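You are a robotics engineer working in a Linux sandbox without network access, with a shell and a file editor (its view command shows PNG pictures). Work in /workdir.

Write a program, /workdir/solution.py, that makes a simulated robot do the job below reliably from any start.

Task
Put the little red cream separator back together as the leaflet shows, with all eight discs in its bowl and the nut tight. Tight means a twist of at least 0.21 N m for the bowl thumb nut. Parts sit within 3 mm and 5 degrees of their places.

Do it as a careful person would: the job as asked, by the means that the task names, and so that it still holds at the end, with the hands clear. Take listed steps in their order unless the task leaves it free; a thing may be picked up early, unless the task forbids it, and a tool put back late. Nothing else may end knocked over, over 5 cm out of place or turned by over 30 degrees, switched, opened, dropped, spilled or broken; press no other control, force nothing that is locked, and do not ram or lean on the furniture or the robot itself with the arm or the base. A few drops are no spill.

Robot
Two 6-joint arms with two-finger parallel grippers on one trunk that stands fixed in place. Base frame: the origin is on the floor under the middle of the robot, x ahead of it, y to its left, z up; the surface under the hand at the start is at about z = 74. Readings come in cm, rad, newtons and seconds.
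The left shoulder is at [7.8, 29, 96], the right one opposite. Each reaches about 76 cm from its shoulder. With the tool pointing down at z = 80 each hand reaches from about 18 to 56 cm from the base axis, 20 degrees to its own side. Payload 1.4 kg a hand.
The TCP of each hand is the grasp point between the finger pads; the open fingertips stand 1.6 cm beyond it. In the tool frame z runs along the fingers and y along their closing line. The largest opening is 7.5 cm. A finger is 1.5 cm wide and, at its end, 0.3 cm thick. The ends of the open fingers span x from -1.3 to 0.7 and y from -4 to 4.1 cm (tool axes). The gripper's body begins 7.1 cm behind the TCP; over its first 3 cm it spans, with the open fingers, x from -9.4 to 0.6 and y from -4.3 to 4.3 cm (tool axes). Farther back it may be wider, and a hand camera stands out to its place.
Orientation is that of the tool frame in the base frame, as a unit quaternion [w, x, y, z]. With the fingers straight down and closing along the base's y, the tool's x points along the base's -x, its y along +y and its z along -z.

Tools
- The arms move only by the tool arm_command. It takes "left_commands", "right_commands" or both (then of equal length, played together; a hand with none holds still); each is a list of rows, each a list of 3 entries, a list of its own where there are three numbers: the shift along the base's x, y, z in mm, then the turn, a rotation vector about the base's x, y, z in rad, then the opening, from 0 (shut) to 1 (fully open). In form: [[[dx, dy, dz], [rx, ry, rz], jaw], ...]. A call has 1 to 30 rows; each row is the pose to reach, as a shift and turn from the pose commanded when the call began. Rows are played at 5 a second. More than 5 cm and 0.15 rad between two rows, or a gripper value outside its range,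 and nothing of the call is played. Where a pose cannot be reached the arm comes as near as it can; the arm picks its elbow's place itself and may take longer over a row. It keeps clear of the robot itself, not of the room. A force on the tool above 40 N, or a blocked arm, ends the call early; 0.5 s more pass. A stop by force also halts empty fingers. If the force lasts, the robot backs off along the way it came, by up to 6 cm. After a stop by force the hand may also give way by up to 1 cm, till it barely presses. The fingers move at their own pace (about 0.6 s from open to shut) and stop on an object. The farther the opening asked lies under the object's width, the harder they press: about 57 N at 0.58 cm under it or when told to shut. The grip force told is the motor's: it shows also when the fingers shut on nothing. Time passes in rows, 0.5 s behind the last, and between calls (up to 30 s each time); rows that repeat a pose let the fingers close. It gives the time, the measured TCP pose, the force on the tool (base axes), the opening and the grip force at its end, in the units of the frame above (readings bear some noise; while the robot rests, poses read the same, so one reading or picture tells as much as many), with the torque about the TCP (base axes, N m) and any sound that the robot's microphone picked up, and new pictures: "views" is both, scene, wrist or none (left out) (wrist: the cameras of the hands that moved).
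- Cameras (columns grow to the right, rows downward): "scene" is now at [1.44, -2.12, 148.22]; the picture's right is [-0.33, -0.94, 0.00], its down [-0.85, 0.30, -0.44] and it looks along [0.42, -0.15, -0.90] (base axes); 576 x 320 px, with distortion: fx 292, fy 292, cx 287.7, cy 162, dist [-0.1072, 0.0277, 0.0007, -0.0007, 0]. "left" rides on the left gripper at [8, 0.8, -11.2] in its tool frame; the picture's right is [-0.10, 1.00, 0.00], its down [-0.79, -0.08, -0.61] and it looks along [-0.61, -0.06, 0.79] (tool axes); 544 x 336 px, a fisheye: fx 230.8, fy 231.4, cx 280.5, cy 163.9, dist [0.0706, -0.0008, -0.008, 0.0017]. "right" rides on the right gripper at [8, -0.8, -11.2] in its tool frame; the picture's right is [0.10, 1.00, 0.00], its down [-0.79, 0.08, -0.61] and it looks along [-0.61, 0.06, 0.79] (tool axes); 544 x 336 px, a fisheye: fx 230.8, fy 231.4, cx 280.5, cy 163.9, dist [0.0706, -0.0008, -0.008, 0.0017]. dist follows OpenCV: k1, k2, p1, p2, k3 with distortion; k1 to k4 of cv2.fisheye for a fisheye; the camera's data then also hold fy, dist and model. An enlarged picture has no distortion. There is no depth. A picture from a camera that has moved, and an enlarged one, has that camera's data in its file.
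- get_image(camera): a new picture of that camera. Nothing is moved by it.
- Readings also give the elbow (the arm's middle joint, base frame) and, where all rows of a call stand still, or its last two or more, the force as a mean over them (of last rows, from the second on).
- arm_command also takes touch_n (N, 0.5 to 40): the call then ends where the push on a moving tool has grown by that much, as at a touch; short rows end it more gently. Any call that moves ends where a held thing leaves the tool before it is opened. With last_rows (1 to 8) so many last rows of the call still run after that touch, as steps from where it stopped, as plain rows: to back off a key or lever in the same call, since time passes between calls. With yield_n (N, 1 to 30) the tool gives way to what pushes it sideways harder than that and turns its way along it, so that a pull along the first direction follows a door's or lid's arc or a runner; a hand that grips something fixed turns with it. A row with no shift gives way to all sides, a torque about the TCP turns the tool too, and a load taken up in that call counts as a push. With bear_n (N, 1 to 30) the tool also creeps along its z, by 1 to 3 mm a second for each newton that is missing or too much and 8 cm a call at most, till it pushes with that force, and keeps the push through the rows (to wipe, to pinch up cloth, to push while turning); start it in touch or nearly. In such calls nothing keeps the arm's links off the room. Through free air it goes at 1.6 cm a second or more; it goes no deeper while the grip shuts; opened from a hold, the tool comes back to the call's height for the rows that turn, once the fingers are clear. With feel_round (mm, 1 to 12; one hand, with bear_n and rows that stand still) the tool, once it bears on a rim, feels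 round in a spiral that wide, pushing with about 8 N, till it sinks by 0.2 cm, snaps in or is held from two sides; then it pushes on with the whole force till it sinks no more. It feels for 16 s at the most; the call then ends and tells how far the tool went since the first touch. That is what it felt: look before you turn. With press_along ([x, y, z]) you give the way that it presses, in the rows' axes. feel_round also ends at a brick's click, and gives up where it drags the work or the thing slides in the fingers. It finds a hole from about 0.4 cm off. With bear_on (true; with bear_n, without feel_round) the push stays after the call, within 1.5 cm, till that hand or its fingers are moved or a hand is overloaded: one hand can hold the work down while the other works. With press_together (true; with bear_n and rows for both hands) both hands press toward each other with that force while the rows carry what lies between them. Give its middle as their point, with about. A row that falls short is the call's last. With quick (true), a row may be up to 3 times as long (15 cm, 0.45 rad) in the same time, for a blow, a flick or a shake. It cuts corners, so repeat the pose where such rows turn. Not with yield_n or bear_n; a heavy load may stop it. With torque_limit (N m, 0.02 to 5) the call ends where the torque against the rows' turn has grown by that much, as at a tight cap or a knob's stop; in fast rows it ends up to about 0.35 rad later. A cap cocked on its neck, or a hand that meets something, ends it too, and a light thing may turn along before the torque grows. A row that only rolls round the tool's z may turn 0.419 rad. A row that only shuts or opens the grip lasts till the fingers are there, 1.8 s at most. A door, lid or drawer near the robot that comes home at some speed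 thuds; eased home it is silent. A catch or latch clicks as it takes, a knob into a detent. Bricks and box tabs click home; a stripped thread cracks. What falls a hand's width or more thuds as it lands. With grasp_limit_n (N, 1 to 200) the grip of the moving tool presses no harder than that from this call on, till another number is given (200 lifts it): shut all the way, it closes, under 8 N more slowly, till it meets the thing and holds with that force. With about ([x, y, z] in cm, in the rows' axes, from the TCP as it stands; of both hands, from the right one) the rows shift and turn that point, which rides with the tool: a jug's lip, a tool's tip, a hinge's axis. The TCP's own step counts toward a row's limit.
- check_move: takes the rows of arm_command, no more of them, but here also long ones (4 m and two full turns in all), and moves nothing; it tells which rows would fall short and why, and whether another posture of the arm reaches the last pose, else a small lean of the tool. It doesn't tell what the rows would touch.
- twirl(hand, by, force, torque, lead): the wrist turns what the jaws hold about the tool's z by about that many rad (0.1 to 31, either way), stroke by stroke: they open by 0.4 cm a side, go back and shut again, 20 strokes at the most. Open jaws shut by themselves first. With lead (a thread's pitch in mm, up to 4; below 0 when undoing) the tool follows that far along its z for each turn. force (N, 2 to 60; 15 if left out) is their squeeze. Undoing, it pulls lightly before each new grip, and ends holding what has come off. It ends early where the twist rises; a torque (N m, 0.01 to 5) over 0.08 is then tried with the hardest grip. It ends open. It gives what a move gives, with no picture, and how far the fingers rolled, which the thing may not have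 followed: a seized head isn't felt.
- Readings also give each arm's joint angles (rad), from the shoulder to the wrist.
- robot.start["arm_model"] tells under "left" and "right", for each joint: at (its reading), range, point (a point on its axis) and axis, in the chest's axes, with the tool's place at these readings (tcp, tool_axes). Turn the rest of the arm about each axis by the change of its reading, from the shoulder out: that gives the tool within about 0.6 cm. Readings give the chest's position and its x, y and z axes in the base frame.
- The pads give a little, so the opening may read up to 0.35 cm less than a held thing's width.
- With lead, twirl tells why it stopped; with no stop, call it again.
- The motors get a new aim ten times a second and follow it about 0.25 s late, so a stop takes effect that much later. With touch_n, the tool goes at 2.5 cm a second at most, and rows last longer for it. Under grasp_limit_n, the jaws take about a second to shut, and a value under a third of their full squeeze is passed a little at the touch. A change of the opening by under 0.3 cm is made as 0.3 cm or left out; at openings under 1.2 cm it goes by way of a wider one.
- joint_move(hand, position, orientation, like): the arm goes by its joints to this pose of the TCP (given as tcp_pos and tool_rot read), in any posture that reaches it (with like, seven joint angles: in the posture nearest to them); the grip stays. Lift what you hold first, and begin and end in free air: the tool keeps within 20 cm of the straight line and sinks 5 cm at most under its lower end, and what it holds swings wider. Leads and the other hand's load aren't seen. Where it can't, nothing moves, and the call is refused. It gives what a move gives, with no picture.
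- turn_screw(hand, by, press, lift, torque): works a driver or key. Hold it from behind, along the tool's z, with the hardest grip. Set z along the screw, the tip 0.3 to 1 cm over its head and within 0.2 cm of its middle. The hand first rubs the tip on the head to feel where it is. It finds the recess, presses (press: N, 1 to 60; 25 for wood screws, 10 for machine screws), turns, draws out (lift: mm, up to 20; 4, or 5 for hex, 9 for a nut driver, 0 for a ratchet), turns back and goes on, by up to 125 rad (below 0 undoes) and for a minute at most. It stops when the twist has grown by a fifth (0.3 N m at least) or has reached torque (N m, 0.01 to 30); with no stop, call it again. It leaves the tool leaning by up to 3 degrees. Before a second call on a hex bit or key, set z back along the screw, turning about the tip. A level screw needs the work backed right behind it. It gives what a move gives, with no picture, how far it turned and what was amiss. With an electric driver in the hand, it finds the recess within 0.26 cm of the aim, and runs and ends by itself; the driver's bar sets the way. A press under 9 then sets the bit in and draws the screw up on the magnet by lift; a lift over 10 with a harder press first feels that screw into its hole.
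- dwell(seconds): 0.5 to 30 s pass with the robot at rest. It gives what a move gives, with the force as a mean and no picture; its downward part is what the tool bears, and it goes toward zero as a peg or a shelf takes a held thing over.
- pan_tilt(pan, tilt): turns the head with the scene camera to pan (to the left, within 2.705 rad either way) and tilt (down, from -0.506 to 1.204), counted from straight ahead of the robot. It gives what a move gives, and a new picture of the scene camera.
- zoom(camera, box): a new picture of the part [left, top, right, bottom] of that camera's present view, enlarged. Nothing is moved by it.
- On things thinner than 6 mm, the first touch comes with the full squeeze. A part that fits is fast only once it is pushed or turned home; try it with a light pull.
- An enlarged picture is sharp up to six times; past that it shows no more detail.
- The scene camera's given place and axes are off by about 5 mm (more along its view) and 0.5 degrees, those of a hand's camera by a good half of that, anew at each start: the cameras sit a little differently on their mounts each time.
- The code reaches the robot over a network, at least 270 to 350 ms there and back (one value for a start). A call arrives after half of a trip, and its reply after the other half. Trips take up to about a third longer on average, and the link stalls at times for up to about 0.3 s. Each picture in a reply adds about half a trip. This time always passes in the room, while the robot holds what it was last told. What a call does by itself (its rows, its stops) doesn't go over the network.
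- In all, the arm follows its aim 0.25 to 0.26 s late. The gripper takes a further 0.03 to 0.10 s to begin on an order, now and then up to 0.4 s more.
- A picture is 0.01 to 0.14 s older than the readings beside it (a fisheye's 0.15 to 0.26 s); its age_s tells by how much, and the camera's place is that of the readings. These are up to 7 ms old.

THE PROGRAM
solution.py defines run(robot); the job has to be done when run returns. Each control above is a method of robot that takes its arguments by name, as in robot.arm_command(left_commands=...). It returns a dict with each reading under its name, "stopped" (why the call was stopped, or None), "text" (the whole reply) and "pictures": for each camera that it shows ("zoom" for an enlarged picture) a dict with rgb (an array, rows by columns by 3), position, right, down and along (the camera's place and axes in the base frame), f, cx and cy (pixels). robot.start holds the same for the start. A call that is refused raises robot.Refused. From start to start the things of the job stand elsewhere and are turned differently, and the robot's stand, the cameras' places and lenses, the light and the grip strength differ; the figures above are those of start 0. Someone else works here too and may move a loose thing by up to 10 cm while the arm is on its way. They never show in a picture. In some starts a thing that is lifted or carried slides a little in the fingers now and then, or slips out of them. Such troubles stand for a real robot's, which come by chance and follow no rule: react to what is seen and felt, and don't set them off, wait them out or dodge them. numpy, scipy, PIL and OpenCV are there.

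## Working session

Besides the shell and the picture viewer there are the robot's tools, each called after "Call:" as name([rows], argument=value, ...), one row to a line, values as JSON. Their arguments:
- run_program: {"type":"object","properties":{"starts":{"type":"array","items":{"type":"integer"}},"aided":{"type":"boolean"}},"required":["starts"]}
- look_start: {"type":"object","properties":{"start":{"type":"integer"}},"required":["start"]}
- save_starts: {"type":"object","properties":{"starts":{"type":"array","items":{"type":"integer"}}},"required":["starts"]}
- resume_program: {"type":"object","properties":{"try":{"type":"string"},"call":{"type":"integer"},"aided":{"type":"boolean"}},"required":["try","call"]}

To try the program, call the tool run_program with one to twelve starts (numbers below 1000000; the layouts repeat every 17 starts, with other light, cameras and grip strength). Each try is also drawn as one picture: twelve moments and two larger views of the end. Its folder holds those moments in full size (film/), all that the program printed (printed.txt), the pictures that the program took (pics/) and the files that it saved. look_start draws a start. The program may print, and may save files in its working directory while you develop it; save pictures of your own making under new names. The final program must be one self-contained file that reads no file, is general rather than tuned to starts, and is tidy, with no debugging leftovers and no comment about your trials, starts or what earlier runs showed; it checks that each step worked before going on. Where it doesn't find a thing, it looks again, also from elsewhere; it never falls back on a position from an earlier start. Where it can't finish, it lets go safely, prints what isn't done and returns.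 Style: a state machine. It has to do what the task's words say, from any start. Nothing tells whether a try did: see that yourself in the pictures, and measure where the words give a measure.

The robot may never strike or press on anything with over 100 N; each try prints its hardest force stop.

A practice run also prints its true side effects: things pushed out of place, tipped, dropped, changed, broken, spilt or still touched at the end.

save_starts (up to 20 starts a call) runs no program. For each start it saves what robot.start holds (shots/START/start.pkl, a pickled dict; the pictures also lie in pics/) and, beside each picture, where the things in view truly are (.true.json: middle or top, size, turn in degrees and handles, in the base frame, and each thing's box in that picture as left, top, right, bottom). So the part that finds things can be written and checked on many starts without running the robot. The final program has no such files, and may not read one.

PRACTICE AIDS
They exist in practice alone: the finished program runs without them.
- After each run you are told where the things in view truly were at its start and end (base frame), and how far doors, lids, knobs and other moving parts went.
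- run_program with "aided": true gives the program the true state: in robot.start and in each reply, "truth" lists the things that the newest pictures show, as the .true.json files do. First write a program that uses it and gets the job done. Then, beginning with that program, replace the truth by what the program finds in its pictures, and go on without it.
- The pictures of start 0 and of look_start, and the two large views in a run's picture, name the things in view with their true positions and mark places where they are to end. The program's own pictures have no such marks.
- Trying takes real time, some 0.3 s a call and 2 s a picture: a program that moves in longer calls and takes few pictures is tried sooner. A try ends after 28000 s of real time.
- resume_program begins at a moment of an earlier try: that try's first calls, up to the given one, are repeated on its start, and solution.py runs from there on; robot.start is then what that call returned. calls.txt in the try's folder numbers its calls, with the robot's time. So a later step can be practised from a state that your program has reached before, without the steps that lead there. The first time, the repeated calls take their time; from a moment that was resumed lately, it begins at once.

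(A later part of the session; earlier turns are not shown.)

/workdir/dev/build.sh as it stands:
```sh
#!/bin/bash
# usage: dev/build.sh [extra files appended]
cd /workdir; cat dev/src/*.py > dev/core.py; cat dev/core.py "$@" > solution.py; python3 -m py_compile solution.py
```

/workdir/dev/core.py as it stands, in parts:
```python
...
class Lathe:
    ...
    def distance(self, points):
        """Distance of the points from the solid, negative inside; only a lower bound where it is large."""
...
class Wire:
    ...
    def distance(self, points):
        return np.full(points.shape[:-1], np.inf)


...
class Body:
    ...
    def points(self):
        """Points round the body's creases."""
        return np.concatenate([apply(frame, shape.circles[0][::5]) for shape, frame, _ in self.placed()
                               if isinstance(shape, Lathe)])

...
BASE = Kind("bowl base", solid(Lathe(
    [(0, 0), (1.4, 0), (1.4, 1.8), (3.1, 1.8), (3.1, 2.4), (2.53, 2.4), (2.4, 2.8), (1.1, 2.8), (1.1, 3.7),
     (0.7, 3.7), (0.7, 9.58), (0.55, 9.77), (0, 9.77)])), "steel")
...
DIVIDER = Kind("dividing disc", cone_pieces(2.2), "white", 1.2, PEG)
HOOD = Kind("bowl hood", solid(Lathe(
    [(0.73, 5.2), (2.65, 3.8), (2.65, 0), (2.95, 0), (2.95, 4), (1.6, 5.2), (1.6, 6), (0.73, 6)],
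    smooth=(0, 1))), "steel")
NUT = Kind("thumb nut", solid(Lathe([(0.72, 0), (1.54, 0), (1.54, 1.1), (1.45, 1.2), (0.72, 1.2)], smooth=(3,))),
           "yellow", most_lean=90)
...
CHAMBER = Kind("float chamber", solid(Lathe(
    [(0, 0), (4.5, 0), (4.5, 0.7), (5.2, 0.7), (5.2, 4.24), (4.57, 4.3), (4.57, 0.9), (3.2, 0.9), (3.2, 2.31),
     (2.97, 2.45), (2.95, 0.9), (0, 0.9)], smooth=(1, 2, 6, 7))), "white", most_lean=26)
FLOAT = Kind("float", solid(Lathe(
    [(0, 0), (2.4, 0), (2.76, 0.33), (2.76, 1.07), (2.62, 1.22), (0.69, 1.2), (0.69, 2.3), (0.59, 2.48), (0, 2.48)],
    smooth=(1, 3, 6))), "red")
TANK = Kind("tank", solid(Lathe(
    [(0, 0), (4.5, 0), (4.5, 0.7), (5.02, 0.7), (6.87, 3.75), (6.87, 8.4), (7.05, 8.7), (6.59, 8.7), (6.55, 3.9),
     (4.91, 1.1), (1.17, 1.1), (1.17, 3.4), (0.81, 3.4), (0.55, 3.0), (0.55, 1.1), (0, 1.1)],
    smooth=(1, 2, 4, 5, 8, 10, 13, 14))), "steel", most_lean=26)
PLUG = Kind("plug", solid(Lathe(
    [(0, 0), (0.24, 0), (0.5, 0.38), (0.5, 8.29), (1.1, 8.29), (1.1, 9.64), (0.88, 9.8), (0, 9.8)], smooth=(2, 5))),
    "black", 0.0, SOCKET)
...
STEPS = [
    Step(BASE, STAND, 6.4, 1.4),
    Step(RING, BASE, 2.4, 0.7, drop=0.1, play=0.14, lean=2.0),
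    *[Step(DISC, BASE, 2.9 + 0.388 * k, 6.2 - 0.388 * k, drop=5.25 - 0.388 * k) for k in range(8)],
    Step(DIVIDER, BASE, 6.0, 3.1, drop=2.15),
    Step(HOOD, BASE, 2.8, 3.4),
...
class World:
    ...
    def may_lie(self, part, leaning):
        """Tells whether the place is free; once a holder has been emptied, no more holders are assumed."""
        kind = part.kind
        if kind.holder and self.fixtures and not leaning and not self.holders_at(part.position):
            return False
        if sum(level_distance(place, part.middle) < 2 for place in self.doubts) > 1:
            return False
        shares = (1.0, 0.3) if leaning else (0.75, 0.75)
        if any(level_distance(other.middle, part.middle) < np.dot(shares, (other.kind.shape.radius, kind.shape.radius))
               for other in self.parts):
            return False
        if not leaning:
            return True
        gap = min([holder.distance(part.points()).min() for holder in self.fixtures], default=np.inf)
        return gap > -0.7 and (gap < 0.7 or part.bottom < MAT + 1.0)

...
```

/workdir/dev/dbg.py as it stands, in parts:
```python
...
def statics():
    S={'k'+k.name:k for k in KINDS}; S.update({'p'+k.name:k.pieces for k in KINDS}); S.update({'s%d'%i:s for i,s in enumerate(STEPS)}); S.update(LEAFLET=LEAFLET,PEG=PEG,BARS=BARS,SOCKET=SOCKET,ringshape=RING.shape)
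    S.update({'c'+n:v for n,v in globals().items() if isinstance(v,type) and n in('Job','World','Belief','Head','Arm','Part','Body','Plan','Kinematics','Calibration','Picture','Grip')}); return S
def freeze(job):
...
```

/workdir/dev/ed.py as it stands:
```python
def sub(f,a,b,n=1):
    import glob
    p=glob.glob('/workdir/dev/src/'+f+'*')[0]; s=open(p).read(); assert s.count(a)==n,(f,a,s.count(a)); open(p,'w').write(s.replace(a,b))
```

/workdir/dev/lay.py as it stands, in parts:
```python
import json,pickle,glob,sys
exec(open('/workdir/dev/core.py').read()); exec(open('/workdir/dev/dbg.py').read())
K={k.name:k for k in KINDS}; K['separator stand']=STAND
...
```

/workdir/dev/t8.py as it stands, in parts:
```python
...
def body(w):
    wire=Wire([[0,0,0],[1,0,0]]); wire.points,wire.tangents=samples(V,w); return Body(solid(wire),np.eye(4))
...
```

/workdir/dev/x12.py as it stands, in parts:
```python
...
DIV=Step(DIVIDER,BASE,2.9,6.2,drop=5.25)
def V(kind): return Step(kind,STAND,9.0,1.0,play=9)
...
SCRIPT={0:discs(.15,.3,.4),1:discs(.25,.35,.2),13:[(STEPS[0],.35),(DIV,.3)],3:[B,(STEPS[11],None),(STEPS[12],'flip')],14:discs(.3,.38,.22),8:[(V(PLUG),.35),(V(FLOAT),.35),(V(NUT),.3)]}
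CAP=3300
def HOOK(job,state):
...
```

```bash
cd /workdir; for s in 51 52 65; do echo "#### $s"; grep -E "INJECT|setback|around|inspect|near|==|offer|receive|STOP|BLOCK|SOUND|FAIL|ROUTE" runs/030_start$s/log.txt | cut -c1-200; done; echo "#### 54"; sed -n '/INJECT flip/,$p' runs/030_start54/log.txt | cut -c1-220
```

```text
#### 51
== step 15 bowl base left cost 0.8 tilt 25 at [49.54  3.8  74.92] lean 0
== step 16 cone disc left cost 0.8 tilt 25 at [34.37  4.23 76.1 ] lean 0
INJECT drop row 3/20 path [ 0.37 -0.3   7.28] at [35.78  2.68 91.55] width 0.03
  [44 106s] setback keeps slipping out of the fingers
-> look_around
  [48 115s] around True [34.38  4.19 76.7 ] 0.01 TRUE [34.5, 3.5, 76.7] t0
-> inspect
  [55 133s] inspect True [33.84  4.12 76.7 ] 0.02 TRUE [34.5, 3.5, 76.7] t0
== step 16 cone disc right cost 0.0 tilt 10 at [33.84  4.12 76.1 ] lean 0
== step 17 cone disc right cost 0.0 tilt 10 at [26.86  4.18 76.1 ] lean 0
   [77] SOUND heard: thud
INJECT drop row 6/21 path [ 1.54 -0.81 15.77] at [32.06  0.37 97.58] width 0.0
  [78 219s] setback keeps slipping out of the fingers
-> look_around
  [82 229s] around True [26.78  4.09 76.7 ] 0.02 TRUE [27.0, 3.4, 76.7] t0
-> inspect
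  [85 239s] inspect True [26.71  4.07 76.7 ] 0.04 TRUE [27.0, 3.4, 76.7] t0
== step 17 cone disc right cost 0.0 tilt 10 at [26.71  4.07 76.1 ] lean 0
== step 18 cone disc right cost 0.0 tilt 10 at [34.3  12.23 76.1 ] lean 0
   [110] SOUND heard: thud
INJECT drop row 8/22 path [ 3.45 -6.74 16.84] at [39.87 -0.61 97.76] width 0.0
  [111 334s] setback keeps slipping out of the fingers
-> look_around
  [115 345s] around True [35.17  9.05 75.18] 0.62 TRUE [35.2, 8.3, 75.5] t0
-> inspect
  [117 372s] inspect True [34.95  9.12 75.46] 0.35 TRUE [35.2, 8.3, 75.5] t0
== step 18 cone disc right cost 0.6 tilt 5 at [34.95  9.12 74.86] lean 0
  [121 417s] setback is not where it was
-> look_around
  [124 426s] around True [30.38  5.84 75.32] 0.73 TRUE [30.5, 5.1, 75.5] t0
-> inspect
  [126 454s] inspect True [30.25  5.9  75.47] 0.61 TRUE [30.5, 5.1, 75.5] t0
== step 18 cone disc right cost 1.1 tilt 5 at [30.24  5.9  74.87] lean 1
#### 52
== step 15 bowl base left cost 0.8 tilt 25 at [57.87 13.27 74.92] lean 0
== step 16 cone disc left cost 0.8 tilt 25 at [42.66 13.37 76.1 ] lean 0
   [41] SOUND heard: thud
INJECT drop row 5/20 path [ 1.42 -1.46 11.35] at [45.9   9.35 93.24] width 0.0
  [42 125s] setback keeps slipping out of the fingers
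-> look_around
  [46 134s] around True [46.4  11.93 75.47] 178.40 TRUE [46.6, 11.1, 75.5] t180
-> inspect
  [48 161s] inspect True [46.5  12.21 74.89] 176.98 TRUE [46.6, 11.1, 75.5] t180
== step 16 cone disc left cost 1.8 GIVE tilt 170 at [46.47 12.26 75.55] lean 177
  [63 229s] offer [33. -7. 96.] [ 0.5  -0.87 -0.  ] 1.44 30.00
  [67 247s] receive fit(0.52/146 [ 0.7  -0.4  -0.04] [2.6 1.6 0.4]) T[ 0.06 -0.75 -0.47] t84 y-143.0
  [70 252s] receive fit(0.55/134 [ 0.19 -0.05 -0.03] [-0.3  0.7  0.1]) T[ 0.03 -0.73 -0.55] t85 y-143.0
== step 17 cone disc right cost 1.5 tilt 30 at [35.2  13.15 76.1 ] lean 0
   [96] SOUND heard: thud
INJECT drop row 8/23 path [ 5.24 -3.35 17.85] at [45.77  4.53 97.85] width 0.0
  [97 327s] setback keeps slipping out of the fingers
-> look_around
  [101 338s] around True [39.62  9.16 75.48] 176.27 TRUE [39.8, 8.4, 75.5] t180
-> inspect
  [103 367s] inspect True [39.59  9.41 75.18] 178.19 TRUE [39.8, 8.4, 75.5] t180
== step 17 cone disc right cost 1.6 GIVE tilt 160 at [39.57  9.4  75.78] lean 178
  [113 422s] offer [33. 14. 96.] [ 0.5   0.87 -0.  ] 3.49 40.00
  [116 436s] receive fit(0.57/131 [-0.36  0.01  0.12] [-1.3  0.4  0.8]) T[-0.01 -0.96 -0.1 ] t100 y156.0
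  [119 442s] receive fit(0.53/127 [-0.05 -0.    0.06] [-0.2 -0.1  0. ]) T[ 0.01 -0.95 -0.2 ] t100 y156.0
== step 18 cone disc left cost 0.8 tilt 25 at [42.46 21.39 76.1 ] lean 0
INJECT drop row 4/21 path [ 0.78 -0.63  9.35] at [45.09 18.71 92.79] width 0.0
  [142 506s] setback keeps slipping out of the fingers
-> look_around
  [146 515s] around True [42.52 21.48 76.7 ] 0.01 TRUE [42.8, 20.7, 76.7] t0
-> inspect
  [148 521s] inspect True [42.54 21.64 76.7 ] 0.03 TRUE [42.8, 20.7, 76.7] t0
== step 18 cone disc left cost 0.8 tilt 25 at [42.54 21.64 76.1 ] lean 0
#### 65
== step 15 bowl base right cost 0.8 tilt 25 at [52.65 -1.42 74.91] lean 0
== step 16 cone disc right cost 0.0 tilt 15 at [44.47 -1.53 76.1 ] lean 0
   [40] SOUND heard: thud
INJECT drop row 6/23 path [ 0.25 -0.32 15.47] at [45.83 -3.85 98.04] width 0.0
  [41 121s] setback keeps slipping out of the fingers
-> look_around
  [45 133s] around True [44.24 -1.83 77.27] 56.10 TRUE [44.3, -1.8, 77.3] t56
-> inspect
  [48 165s] inspect True [44.31 -1.84 77.28] 56.05 TRUE [44.3, -1.8, 77.3] t56
== step 16 cone disc right cost 4.5 tilt 10 at [44.67 -1.5  76.95] lean 56
== step 17 cone disc right cost 0.0 tilt 15 at [36.94 -1.56 76.1 ] lean 0
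   [78] SOUND heard: thud
INJECT drop row 8/22 path [ 6.77 -4.71 17.61] at [ 48.48 -11.15  97.47] width 0.1
  [79 255s] setback keeps slipping out of the fingers
-> look_around
  [83 266s] around True [39.37 -7.98 75.43] 176.37 TRUE [39.4, -7.9, 75.5] t180
-> inspect
  [85 298s] inspect True [39.51 -7.82 75.26] 176.26 TRUE [39.4, -7.9, 75.5] t180
== step 17 cone disc left cost 0.4 GIVE tilt 170 at [39.41 -7.94 75.91] lean 177
  [100 367s] offer [33. -7. 96.] [ 0.5  -0.87 -0.  ] 1.44 30.00
  [104 384s] receive fit(0.59/136 [ 0.14 -0.29 -0.11] [ 1.4  1.  -1.7]) T[-0.02  0.1  -0.19] t99 y20.0
  [107 392s] receive fit(0.57/130 [ 0.06 -0.03 -0.1 ] [-0.   0.2 -0.1]) T[-0.07  0.12 -0.2 ] t99 y20.0
== step 18 cone disc right cost 0.0 tilt 15 at [44.46  6.47 76.1 ] lean 0
INJECT drop row 5/23 path [-1.69 -2.56 14.1 ] at [44.47  0.54 96.23] width 0.0
  [133 466s] setback keeps slipping out of the fingers
-> look_around
  [137 476s] around True [42.77  4.73 76.92] 39.87 TRUE [42.8, 4.8, 76.9] t39
-> inspect
  [139 506s] inspect True [42.77  4.98 76.9 ] 39.14 TRUE [42.8, 4.8, 76.9] t39
== step 18 cone disc right cost 1.7 tilt 10 at [43.04  5.25 76.44] lean 39
#### 54
```

```bash
cd /workdir; cut -c1-200 runs/030_start54/log.txt | sed -n '18,70p'; echo; sed -n '/step 16 cone disc left cost 1.8/,/step 17/p' runs/030_start52/log.txt | cut -c1-200
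```

```text
  [25 83s] descend 0.30 [0.03 0.05 0.3 ] [ 0. -0. -0.] F[ 1. -1.  2.] g32
  [26 84s] descend -0.50 [0.02 0.01 0.08] [-0.1 -0.   0. ] F[1. 0. 4.] g33
  [29 89s] tower fit(0.77/342 [ 0.02  0.04 -0.08] [-0.   0.2 -0. ])
  [29 89s] verify 0.64 0.00 [-0.03  0.03  0.03] [ 0.  -0.2 -0. ] T[-0.16  0.6  -0.  ] t0 y-98.0 z[81.3, 91.0]
-> inspect
  [33 100s] calibrate left True 1
  [35 106s] calibrate left True 2
  [37 112s] inspect True [54.79 19.91 77.51] 18.56 TRUE [54.4, 20.7, 77.8] t18
== step 17 bowl hood left cost 3.5 tilt 40 at [53.83 19.91 74.67] lean 19
  [39 146s] approach fit(0.72/221 [ 0.19 -0.03  0.05] [-0.  -0.1  0. ]) T[-0.39  0.78  0.28] t18 y-180.0
  [41 151s] descend [ 0.09 -0.09  0.16] [-0.  -0.5  0. ] F[ 2. -0.  0.] g0
  [42 153s] at grip [ 0.04 -0.03  0.06] [ 0.1 -0.3  0.1]
  [43 156s] closed 5.75 F[-1.  1.  1.] g25
  [44 158s] lifted 5.75 F[ 3.  0. -2.] g25
  [46 164s] tower fit(0.78/145 [-0.4  -0.15  0.08] [-0.1  0.5 -0. ]) fit(0.59/283 [0.   0.06 0.06] [-0.1  0.2 -0. ])
  [46 164s] measure fit(0.61/186 [-0.02  0.02  0.02] [-0.1  0.1  0. ]) [-0.03  0.01  0.02] [-0.1  0.1  0. ] T[-0.16  0.55 -0.07] t1 y132.0
  [46 164s] room [1.82 2.47] [0.87 0.65]
  [48 168s] tower fit(0.70/243 [-0.03  0.05 -0.08] [0.3 0.2 0. ]) fit(0.59/266 [-0.01  0.03  0.01] [-0.   0.1 -0. ])
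  [48 168s] measure fit(0.61/186 [ 0.   -0.   -0.01] [0.1 0.  0. ]) [ 0.    0.01 -0.01] [0.1 0.  0. ] T[-0.18  0.56 -0.06] t1 y132.0
  [48 168s] room [1.83 2.47] [0.87 0.65]
  [50 174s] aim 0.27 0.49 [-0.   -0.05 -0.3 ] [0.2 0.2 0. ]
  [51 176s] descend 2.30 [-0.05 -0.06  2.62] [-0.4 -0.1 -0. ] F[ 1. -2.  1.] g26
  [52 178s] descend -0.50 [-0.03 -0.04 -0.17] [-0.3  0.  -0. ] F[ 1. -1.  1.] g26
  [55 182s] tower fit(0.82/49 [-0.07 -0.01 -0.1 ] [ 0.   0.2 -0. ]) fit(0.59/55 [-0.   -0.   -0.01] [-0.   0.1  0. ])
  [55 182s] verify  [ 0.  0. -0.] [ 0. -0.  0.] T[-0.24  0.51 -0.43] t0 y132.0 z[83.7, 89.7]
  [57 189s] tower fit(0.00/0 [0. 0. 0.] [0. 0. 0.]) fit(0.39/52 [0.02 0.01 0.01] [-0.   0.1  0. ])
  [57 189s] verify  [-0.  0.  0.] [ 0. -0.  0.] T[-0.24  0.51 -0.43] t0 y132.0 z[83.7, 89.7]
  [57 189s] setback is not seen on its seat
-> look_around
  [59 198s] around False [ 40.14 -18.01  86.21] 0.05 TRUE [39.9, -17.5, 86.7] t0
  [61 220s] near False [ 40.14 -18.01  86.21] 0.05 TRUE [39.9, -17.5, 86.7] t0
-> look_elsewhere
  [63 256s] elsewhere bowl hood TRUE [39.9, -17.5, 86.7] t0
  [64 256s] elsewhere bowl hood TRUE [39.9, -17.5, 86.7] t0
  [65 256s] elsewhere bowl hood TRUE [39.9, -17.5, 86.7] t0
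  [66 256s] elsewhere bowl hood TRUE [39.9, -17.5, 86.7] t0
  [67 256s] elsewhere bowl hood TRUE [39.9, -17.5, 86.7] t0
  [68 256s] elsewhere bowl hood TRUE [39.9, -17.5, 86.7] t0
  [69 256s] elsewhere bowl hood TRUE [39.9, -17.5, 86.7] t0
  [70 256s] elsewhere bowl hood TRUE [39.9, -17.5, 86.7] t0
-> look_closely
  [74 450s] closely bowl hood TRUE [39.9, -17.5, 86.7] t0
  [78 485s] closely bowl hood TRUE [39.9, -17.5, 86.7] t0
  [83 525s] closely bowl hood TRUE [39.9, -17.5, 86.7] t0
  [87 560s] closely bowl hood TRUE [39.9, -17.5, 86.7] t0
-> inspect
  [89 596s] inspect True [ 61.16 -24.82  78.39] 122.84 TRUE 
  [89 596s] setback can't be brought to its place by either arm
-> look_around
  [91 632s] around False [ 40.14 -18.02  86.21] 0.05 TRUE [39.9, -17.5, 86.7] t0
  [93 659s] near True [ 59.55 -24.23  79.08] 42.58 TRUE 
-> inspect
  [97 693s] inspect True [ 59.55 -24.3   79.11] 60.64 TRUE 

== step 16 cone disc left cost 1.8 GIVE tilt 170 at [46.47 12.26 75.55] lean 177
  [57 218s] approach fit(0.64/145 [-0.1  -0.02 -0.04] [-0.  -0.1 -0. ]) T[ 0.11 -1.15  0.54] t180 y-131.0
  [59 222s] descend [ 0.27 -0.06  0.15] [-0.2 -0.6  0.1] F[-3.  2.  4.] g0
  [60 224s] at grip [-0.04  0.03  0.08] [-0.  -0.1 -0. ]
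  [61 227s] closed 4.59 F[-2.  2.  2.] g15
  [62 229s] lifted 4.59 F[-0.  0. -1.] g15
-> hand_over
  [63 229s] measure fit(0.63/127 [-0.07 -0.03  0.31] [-0.5  1.5  0. ]) [-0.07 -0.03  0.3 ] [-0.5  1.5  0. ] T[ 0.3  -1.13  0.27] t179 y-133.0
  [63 229s] offer [33. -7. 96.] [ 0.5  -0.87 -0.  ] 1.44 30.00
  [67 247s] receive fit(0.52/146 [ 0.7  -0.4  -0.04] [2.6 1.6 0.4]) T[ 0.06 -0.75 -0.47] t84 y-143.0
  [70 252s] receive fit(0.55/134 [ 0.19 -0.05 -0.03] [-0.3  0.7  0.1]) T[ 0.03 -0.73 -0.55] t85 y-143.0
  [72 258s] at grip [ 0.02 -0.05  0.09] [ 0.4 -0.2 -0.1]
  [73 260s] closed 4.59 F[1. 1. 0.] g15
  [78 277s] tower fit(0.66/287 [-0.04  0.32  0.75] [0.3 0.6 0. ]) fit(0.54/342 [ 0.04 -0.05  0.07] [0.  0.1 0. ])
  [78 277s] measure fit(0.55/120 [ 0.1   0.07 -0.  ] [-0.1  0.9 -0. ]) [ 0.1   0.07 -0.01] [-0.1  0.9 -0. ] T[ 0.16 -0.73 -0.09] t0 y-75.0
  [78 277s] room [1.91 1.92] [0.72 0.65]
  [80 280s] tower fit(0.72/296 [-0.    0.02 -0.  ] [-0.2  0.6 -0. ]) fit(0.60/293 [-0.   -0.    0.02] [ 0.  0. -0.])
  [80 280s] measure fit(0.54/120 [ 0.02  0.02 -0.02] [ 0.1 -0.   0. ]) [ 0.02  0.02 -0.02] [ 0.1 -0.   0. ] T[ 0.15 -0.7  -0.12] t0 y-75.0
  [80 280s] room [1.9  1.91] [0.71 0.64]
  [83 289s] aim 0.12 0.40 [-0.   -0.09 -0.03] [-0.1  0.1  0. ]
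  [84 291s] descend 5.25 [-0.02  0.03  5.38] [ 0.1 -0.1 -0. ] F[1. 0. 1.] g11
  [87 295s] tower fit(0.69/285 [0.04 0.12 0.12] [-0.   0.3 -0. ]) fit(0.65/255 [-0.01 -0.02  0.05] [ 0. -0.  0.])
  [87 295s] verify 0.59 0.00 [-0.02  0.01  0.05] [-0.2 -0.3  0. ] T[ 0.1  -0.76 -0.09] t0 y-74.0 z[84.2, 85.4]
== step 17 cone disc right cost 1.5 tilt 30 at [35.2  13.15 76.1 ] lean 0
```

View /workdir/runs/030_start52/film.png

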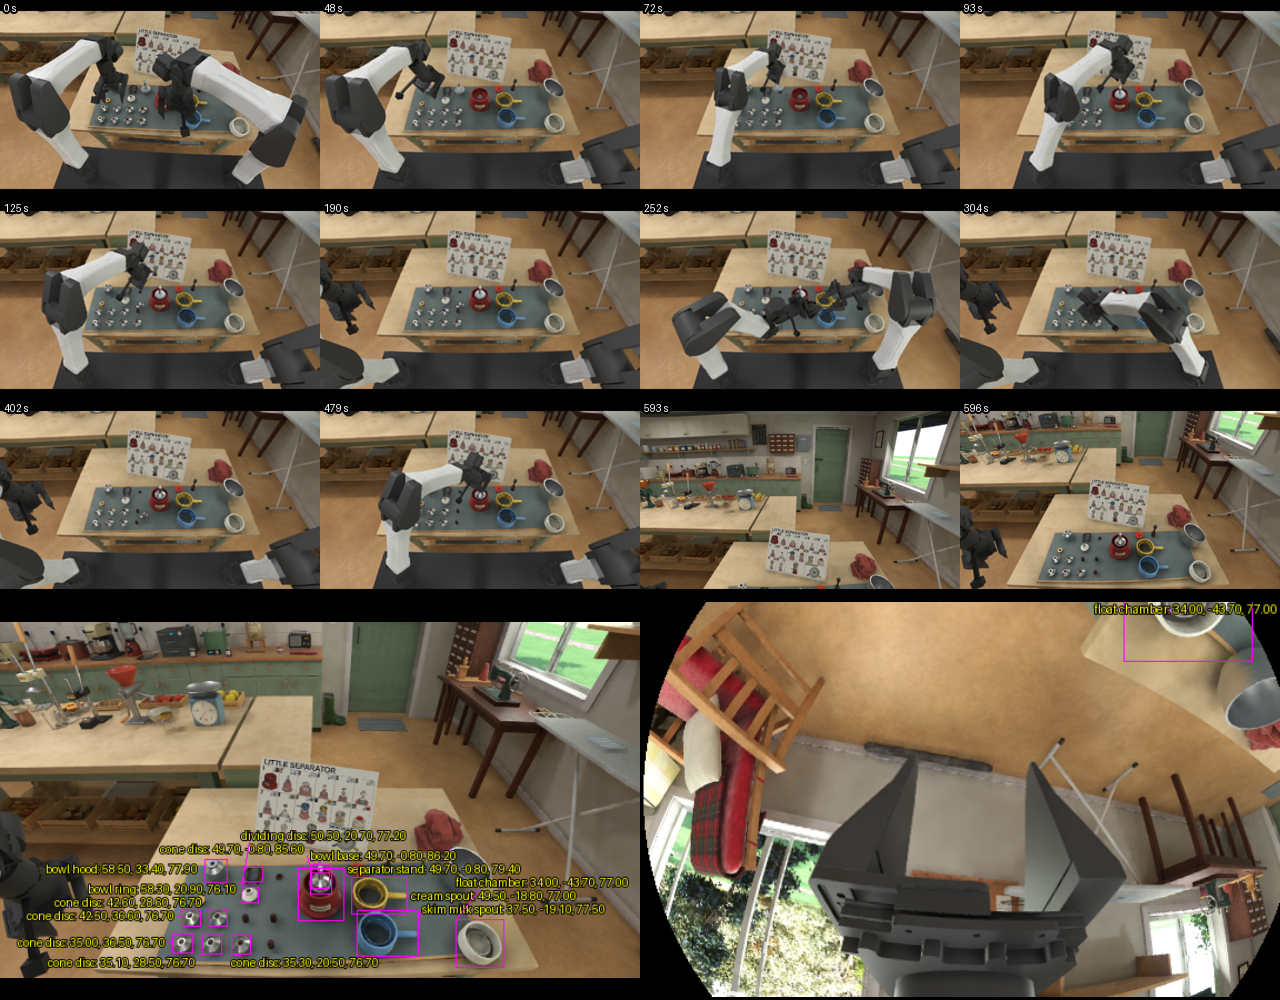

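```bash
cd /workdir; grep -h "not seen on its seat" runs/029_*/log.txt runs/027_*/log.txt | wc -l; python3 - <<'EOF'
exec(open('/workdir/dev/ed.py').read())
sub('e','''        gap = min([holder.distance(part.points()).min() for holder in self.fixtures], default=np.inf)
''','''        gap = min(body.distance(part.points()).min() for body in self.fixtures + [self.leaflet])
''')
s=open('/workdir/dev/dbg.py').read()
s=s.replace("'Picture','Grip')","'Picture','Grip','Step')")
open('/workdir/dev/dbg.py','w').write(s)
s=open('/workdir/dev/x12.py').read()
i=s.index('SCRIPT='); j=s.index('CAP=')
s=s[:i]+"""SCRIPT={13:[(STEPS[0],.3),(DIV,.3)],3:[B,(STEPS[1],None),(STEPS[11],None),(STEPS[12],'flip')],8:[(V(PLUG),.3),(V(FLOAT),.33),(V(NUT),.3)],
 2:[B,(STEPS[1],.33),(STEPS[11],.3)],4:[(V(DIVIDER),.35),(V(NUT),.2),(V(BASE),.2)],9:[(V(HOOD),.25),(V(PLUG),.2),(V(CHAMBER),.3),(V(TANK),.3)]}
"""+s[j:].replace('CAP=3300','CAP=2700')
open('/workdir/dev/x12.py','w').write(s)
EOF
dev/build.sh dev/dbg.py dev/x12.py
```

```text
1
```

Call:
run_program(starts=[64,54,59,53,55,60], aided=true)

```text
start 64: the program ran to its end; ended at 427 s after 118 calls; force stops 0; side effects: none; picture: runs/031_start64/film.png
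truly, at the start (base frame, cm): separator stand middle [45.4, -5.1, 79.4], turned -90.0 degrees; bowl base middle [54.0, 7.8, 80.0], turned -90.0 degrees; bowl ring middle [54.6, 16.3, 76.1], turned -90.0 degrees; cone disc middle [31.5, 8.5, 76.7], turned -90.0 degrees; cone disc middle [31.6, 16.5, 76.7], turned -90.0 degrees; cone disc middle [31.7, 24.5, 76.7], turned -90.0 degrees; cone disc middle [31.7, 32.5, 76.7], turned -90.0 degrees; cone disc middle [39.0, 8.4, 76.7], turned -90.0 degrees; cone disc middle [39.1, 16.4, 76.7], turned -90.0 degrees; cone disc middle [39.2, 24.4, 76.7], turned -90.0 degrees; cone disc middle [39.2, 32.4, 76.7], turned -90.0 degrees; dividing disc middle [46.8, 16.4, 77.2], turned -90.0 degrees; bowl hood middle [59.1, 31.5, 77.9], turned 123.0 degrees; skim milk spout middle [32.8, -23.1, 77.5], turned -90.0 degrees; cream spout middle [44.8, -23.2, 77.0], turned -90.0 degrees; float chamber middle [31.6, -45.1, 77.0], turned 180.0 degrees
truly, at the end (base frame, cm): separator stand middle [45.4, -5.1, 79.4], turned -90.0 degrees; bowl base middle [45.4, -5.1, 86.2], turned -2.0 degrees; bowl ring middle [54.6, 16.3, 76.1], turned -90.0 degrees; cone disc middle [31.5, 8.5, 76.7], turned -90.0 degrees; cone disc middle [31.6, 16.5, 76.7], turned -90.0 degrees; cone disc middle [31.7, 24.5, 76.7], turned -90.0 degrees; cone disc middle [31.7, 32.5, 76.7], turned -90.0 degrees; cone disc middle [39.0, 8.4, 76.7], turned -90.0 degrees; cone disc middle [39.1, 16.4, 76.7], turned -90.0 degrees; cone disc middle [39.2, 24.4, 76.7], turned -90.0 degrees; cone disc middle [39.2, 32.4, 76.7], turned -90.0 degrees; dividing disc middle [45.4, -5.1, 85.3], turned -111.0 degrees; bowl hood middle [59.1, 31.5, 77.9], turned 123.0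 degrees; skim milk spout middle [32.8, -23.1, 77.5], turned -90.0 degrees; cream spout middle [44.8, -23.2, 77.0], turned -90.0 degrees; float chamber middle [31.6, -45.1, 77.0], turned 180.0 degrees
done | step 19 setbacks 2 real 1707 s

start 54: the program ran to its end; ended at 620 s after 287 calls; force stops 0; side effects: none; picture: runs/031_start54/film.png
truly, at the start (base frame, cm): separator stand middle [40.0, -17.5, 79.4], turned -89.0 degrees; bowl base middle [48.3, -4.4, 80.0], turned -89.0 degrees; bowl ring middle [48.7, 4.1, 76.1], turned -89.0 degrees; cone disc middle [25.8, -4.2, 76.7], turned -89.0 degrees; cone disc middle [25.7, 3.8, 76.7], turned -89.0 degrees; cone disc middle [25.6, 11.8, 76.7], turned -89.0 degrees; cone disc middle [25.5, 19.8, 76.7], turned -89.0 degrees; cone disc middle [33.3, -4.1, 76.7], turned -89.0 degrees; cone disc middle [33.2, 3.9, 76.7], turned -89.0 degrees; cone disc middle [33.1, 11.9, 76.7], turned -89.0 degrees; cone disc middle [33.0, 19.9, 76.7], turned -89.0 degrees; dividing disc middle [40.9, 4.0, 77.2], turned -89.0 degrees; bowl hood middle [54.4, 20.7, 77.8], turned -180.0 degrees; skim milk spout middle [27.7, -35.7, 77.5], turned -89.0 degrees; cream spout middle [39.7, -35.5, 77.0], turned -89.0 degrees; float chamber middle [27.5, -56.8, 77.0], turned -104.0 degrees
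truly, at the end (base frame, cm): separator stand middle [40.0, -17.5, 79.4], turned -89.0 degrees; bowl base middle [40.0, -17.4, 86.2], turned -98.0 degrees; bowl ring middle [39.9, -17.5, 83.9], turned -158.0 degrees; cone disc middle [25.8, -4.2, 76.7], turned -89.0 degrees; cone disc middle [25.7, 3.8, 76.7], turned -89.0 degrees; cone disc middle [33.3, -4.1, 76.7], turned -89.0 degrees; cone disc middle [33.2, 3.9, 76.7], turned -89.0 degrees; cone disc middle [33.1, 11.9, 76.7], turned -89.0 degrees; cone disc middle [33.0, 19.9, 76.7], turned -89.0 degrees; dividing disc middle [40.9, 4.0, 77.2], turned -89.0 degrees; bowl hood middle [40.0, -17.4, 87.1], turned 131.0 degrees; skim milk spout middle [27.7, -35.7, 77.5], turned -89.0 degrees; cream spout middle [39.7, -35.5, 77.0], turned -89.0 degrees; float chamber middle [27.5, -56.8, 77.0], turned -104.0 degrees; float middle [50.2, -30.3, 76.1], turned -89.0 degrees; milk tank middle [44.9, -59.2, 79.2], turned -88.0 degrees
Stopped: the thumb nut does not sit right.  Not done: thumb nut
FAILURE the thumb nut does not sit right | step 19 setbacks 12 real 2651 s

start 59: the program ran to its end; ended at 708 s after 196 calls; force stops 0; side effects: skimmer float is still touched; picture: runs/031_start59/film.png
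truly, at the start (base frame, cm): separator stand middle [40.3, -14.7, 79.4], turned -88.0 degrees; bowl base middle [42.8, -0.6, 79.8], turned 91.0 degrees; bowl ring middle [48.7, 7.1, 76.1], turned -88.0 degrees; cone disc middle [25.9, -1.6, 76.7], turned -88.0 degrees; cone disc middle [25.7, 6.4, 76.7], turned -88.0 degrees; cone disc middle [25.4, 14.4, 76.7], turned -88.0 degrees; cone disc middle [25.2, 22.4, 76.7], turned -88.0 degrees; cone disc middle [33.4, -1.4, 76.7], turned -88.0 degrees; cone disc middle [33.2, 6.6, 76.7], turned -88.0 degrees; cone disc middle [32.9, 14.6, 76.7], turned -88.0 degrees; cone disc middle [32.7, 22.6, 76.7], turned -88.0 degrees; dividing disc middle [40.9, 6.9, 77.2], turned -88.0 degrees; bowl hood middle [51.3, 16.2, 77.9], turned 178.0 degrees; skim milk spout middle [28.4, -33.1, 77.5], turned -88.0 degrees; cream spout middle [40.4, -32.7, 77.0], turned -88.0 degrees; float chamber middle [29.1, -56.7, 77.0], turned 81.0 degrees
truly, at the end (base frame, cm): separator stand middle [40.3, -14.7, 79.4], turned -88.0 degrees; bowl base middle [42.8, -0.6, 79.8], turned 91.0 degrees; bowl ring middle [48.7, 7.1, 76.1], turned -88.0 degrees; cone disc middle [25.9, -1.6, 76.7], turned -88.0 degrees; cone disc middle [25.7, 6.4, 76.7], turned -88.0 degrees; cone disc middle [25.2, 22.4, 76.7], turned -88.0 degrees; cone disc middle [33.4, -1.4, 76.7], turned -88.0 degrees; cone disc middle [33.2, 6.6, 76.7], turned -88.0 degrees; cone disc middle [32.9, 14.6, 76.7], turned -88.0 degrees; cone disc middle [32.7, 22.6, 76.7], turned -88.0 degrees; dividing disc middle [40.9, 6.9, 77.2], turned -88.0 degrees; bowl hood middle [51.3, 16.2, 77.9], turned 178.0 degrees; skim milk spout middle [28.4, -33.1, 77.5], turned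 -88.0 degrees; cream spout middle [40.4, -32.8, 77.0], turned -88.0 degrees; float chamber middle [29.1, -56.7, 77.0], turned 81.0 degrees; float middle [34.2, 7.4, 96.6], turned 147.0 degrees
TIMECAP | step 17 setbacks 11 real 2719 s

start 53: the program ran to its end; ended at 488 s after 129 calls; force stops 0; side effects: none; picture: runs/031_start53/film.png
truly, at the start (base frame, cm): separator stand middle [44.9, -10.5, 79.4], turned -90.0 degrees; bowl base middle [53.5, 2.5, 80.0], turned -90.0 degrees; bowl ring middle [54.0, 11.0, 76.1], turned -90.0 degrees; cone disc middle [31.0, 3.1, 76.7], turned -90.0 degrees; cone disc middle [31.0, 11.1, 76.7], turned -90.0 degrees; cone disc middle [31.1, 19.1, 76.7], turned -90.0 degrees; cone disc middle [31.1, 27.1, 76.7], turned -90.0 degrees; cone disc middle [38.5, 3.0, 76.7], turned -90.0 degrees; cone disc middle [38.5, 11.0, 76.7], turned -90.0 degrees; cone disc middle [38.6, 19.0, 76.7], turned -90.0 degrees; cone disc middle [38.6, 27.0, 76.7], turned -90.0 degrees; dividing disc middle [46.2, 11.0, 77.2], turned -90.0 degrees; bowl hood middle [60.1, 21.4, 77.7], turned -163.0 degrees; skim milk spout middle [32.3, -28.5, 77.5], turned -90.0 degrees; cream spout middle [44.3, -28.6, 77.0], turned -90.0 degrees; float chamber middle [30.0, -49.8, 77.0], turned -36.0 degrees
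truly, at the end (base frame, cm): separator stand middle [44.5, -10.4, 79.4], turned -90.0 degrees; bowl base middle [44.5, -10.4, 86.2], turned -98.0 degrees; bowl ring middle [44.5, -10.4, 83.9], turned -34.0 degrees; cone disc middle [30.4, 3.1, 76.7], turned -90.0 degrees; cone disc middle [30.4, 11.1, 76.7], turned -90.0 degrees; cone disc middle [30.4, 19.1, 76.7], turned -90.0 degrees; cone disc middle [30.3, 27.1, 76.7], turned -90.0 degrees; cone disc middle [37.9, 3.1, 76.7], turned -90.0 degrees; cone disc middle [37.9, 11.1, 76.7], turned -90.0 degrees; cone disc middle [37.8, 19.1, 76.7], turned -90.0 degrees; cone disc middle [37.8, 27.1, 76.7], turned -90.0 degrees; dividing disc middle [45.6, 11.1, 77.2], turned -90.0 degrees; bowl hood middle [44.4, -10.3, 87.1], turned 143.0 degrees; skim milk spout middle [32.1, -28.5, 77.5], turned -90.0 degrees; cream spout middle [44.1, -28.4, 77.0], turned -90.0 degrees; float chamber middle [30.0, -49.8, 77.0], turned -35.0 degrees
done | step 19 setbacks 3 real 2144 s

start 55: the program ran to its end; ended at 760 s after 129 calls; force stops 0; side effects: none; picture: runs/031_start55/film.png
truly, at the start (base frame, cm): separator stand middle [46.0, -10.0, 79.4], turned -90.0 degrees; bowl base middle [54.5, 3.0, 80.0], turned -90.0 degrees; bowl ring middle [55.0, 11.5, 76.1], turned -90.0 degrees; cone disc middle [32.0, 3.5, 76.7], turned -90.0 degrees; cone disc middle [32.0, 11.5, 76.7], turned -90.0 degrees; cone disc middle [32.0, 19.5, 76.7], turned -90.0 degrees; cone disc middle [32.0, 27.5, 76.7], turned -90.0 degrees; cone disc middle [39.5, 3.5, 76.7], turned -90.0 degrees; cone disc middle [39.5, 11.5, 76.7], turned -90.0 degrees; cone disc middle [39.5, 19.5, 76.7], turned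 -90.0 degrees; cone disc middle [39.5, 27.5, 76.7], turned -90.0 degrees; dividing disc middle [47.2, 11.5, 77.2], turned -90.0 degrees; bowl hood middle [50.8, 30.3, 77.9], turned -15.0 degrees; skim milk spout middle [33.5, -28.1, 77.5], turned -90.0 degrees; cream spout middle [45.5, -28.1, 77.0], turned -90.0 degrees; float chamber middle [31.8, -47.6, 77.0], turned -5.0 degrees
truly, at the end (base frame, cm): separator stand middle [46.0, -10.0, 79.4], turned -90.0 degrees; bowl base middle [46.8, 6.8, 77.0], turned -126.0 degrees; bowl ring middle [55.0, 11.5, 76.1], turned -90.0 degrees; cone disc middle [32.0, 3.5, 76.7], turned -90.0 degrees; cone disc middle [32.0, 11.5, 76.7], turned -90.0 degrees; cone disc middle [32.0, 19.5, 76.7], turned -90.0 degrees; cone disc middle [32.0, 27.5, 76.7], turned -90.0 degrees; cone disc middle [39.5, 3.5, 76.7], turned -90.0 degrees; cone disc middle [39.5, 11.5, 76.7], turned -90.0 degrees; cone disc middle [39.5, 19.5, 76.7], turned -90.0 degrees; cone disc middle [39.5, 27.5, 76.7], turned -90.0 degrees; dividing disc middle [34.8, -5.6, 76.0], turned -128.0 degrees; bowl hood middle [50.8, 30.3, 77.9], turned -15.0 degrees; skim milk spout middle [33.5, -28.1, 77.5], turned -90.0 degrees; cream spout middle [45.5, -28.1, 77.0], turned -90.0 degrees; float chamber middle [31.8, -47.6, 77.0], turned -5.0 degrees
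TIMECAP | step 18 setbacks 4 real 2940 s

start 60: the program ran to its end; ended at 424 s after 133 calls; force stops 0; side effects: none; picture: runs/031_start60/film.png
truly, at the start (base frame, cm): separator stand middle [41.0, -20.0, 79.4], turned -90.0 degrees; bowl base middle [49.5, -7.0, 80.0], turned -90.0 degrees; bowl ring middle [50.0, 1.5, 76.1], turned -90.0 degrees; cone disc middle [27.0, -6.5, 76.7], turned -90.0 degrees; cone disc middle [27.0, 1.5, 76.7], turned -90.0 degrees; cone disc middle [27.0, 9.5, 76.7], turned -90.0 degrees; cone disc middle [27.0, 17.5, 76.7], turned -90.0 degrees; cone disc middle [34.5, -6.5, 76.7], turned -90.0 degrees; cone disc middle [34.5, 1.5, 76.7], turned -90.0 degrees; cone disc middle [34.5, 9.5, 76.7], turned -90.0 degrees; cone disc middle [34.5, 17.5, 76.7], turned -90.0 degrees; dividing disc middle [42.2, 1.5, 77.2], turned -90.0 degrees; bowl hood middle [49.8, 15.4, 77.9], turned 11.0 degrees; skim milk spout middle [28.5, -38.0, 77.5], turned -90.0 degrees; cream spout middle [40.5, -38.0, 77.0], turned -90.0 degrees; float chamber middle [28.1, -66.4, 76.8], turned -1.0 degrees
truly, at the end (base frame, cm): separator stand middle [41.0, -20.0, 79.4], turned -90.0 degrees; bowl base middle [49.5, -7.0, 80.0], turned -90.0 degrees; bowl ring middle [50.0, 1.5, 76.1], turned -90.0 degrees; cone disc middle [27.0, -6.5, 76.7], turned -90.0 degrees; cone disc middle [27.0, 1.5, 76.7], turned -90.0 degrees; cone disc middle [27.0, 9.5, 76.7], turned -90.0 degrees; cone disc middle [27.0, 17.5, 76.7], turned -90.0 degrees; cone disc middle [34.5, -6.5, 76.7], turned -90.0 degrees; cone disc middle [34.5, 1.5, 76.7], turned -90.0 degrees; cone disc middle [34.5, 9.5, 76.7], turned -90.0 degrees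; cone disc middle [34.5, 17.5, 76.7], turned -90.0 degrees; dividing disc middle [42.2, 1.5, 77.2], turned -90.0 degrees; bowl hood middle [29.5, -23.9, 77.9], turned -31.0 degrees; skim milk spout middle [28.5, -38.0, 77.5], turned -90.0 degrees; cream spout middle [40.5, -38.0, 77.0], turned -90.0 degrees; float chamber middle [31.0, -63.5, 77.0], turned 2.0 degrees
done | step 19 setbacks 4 real 1565 s
```

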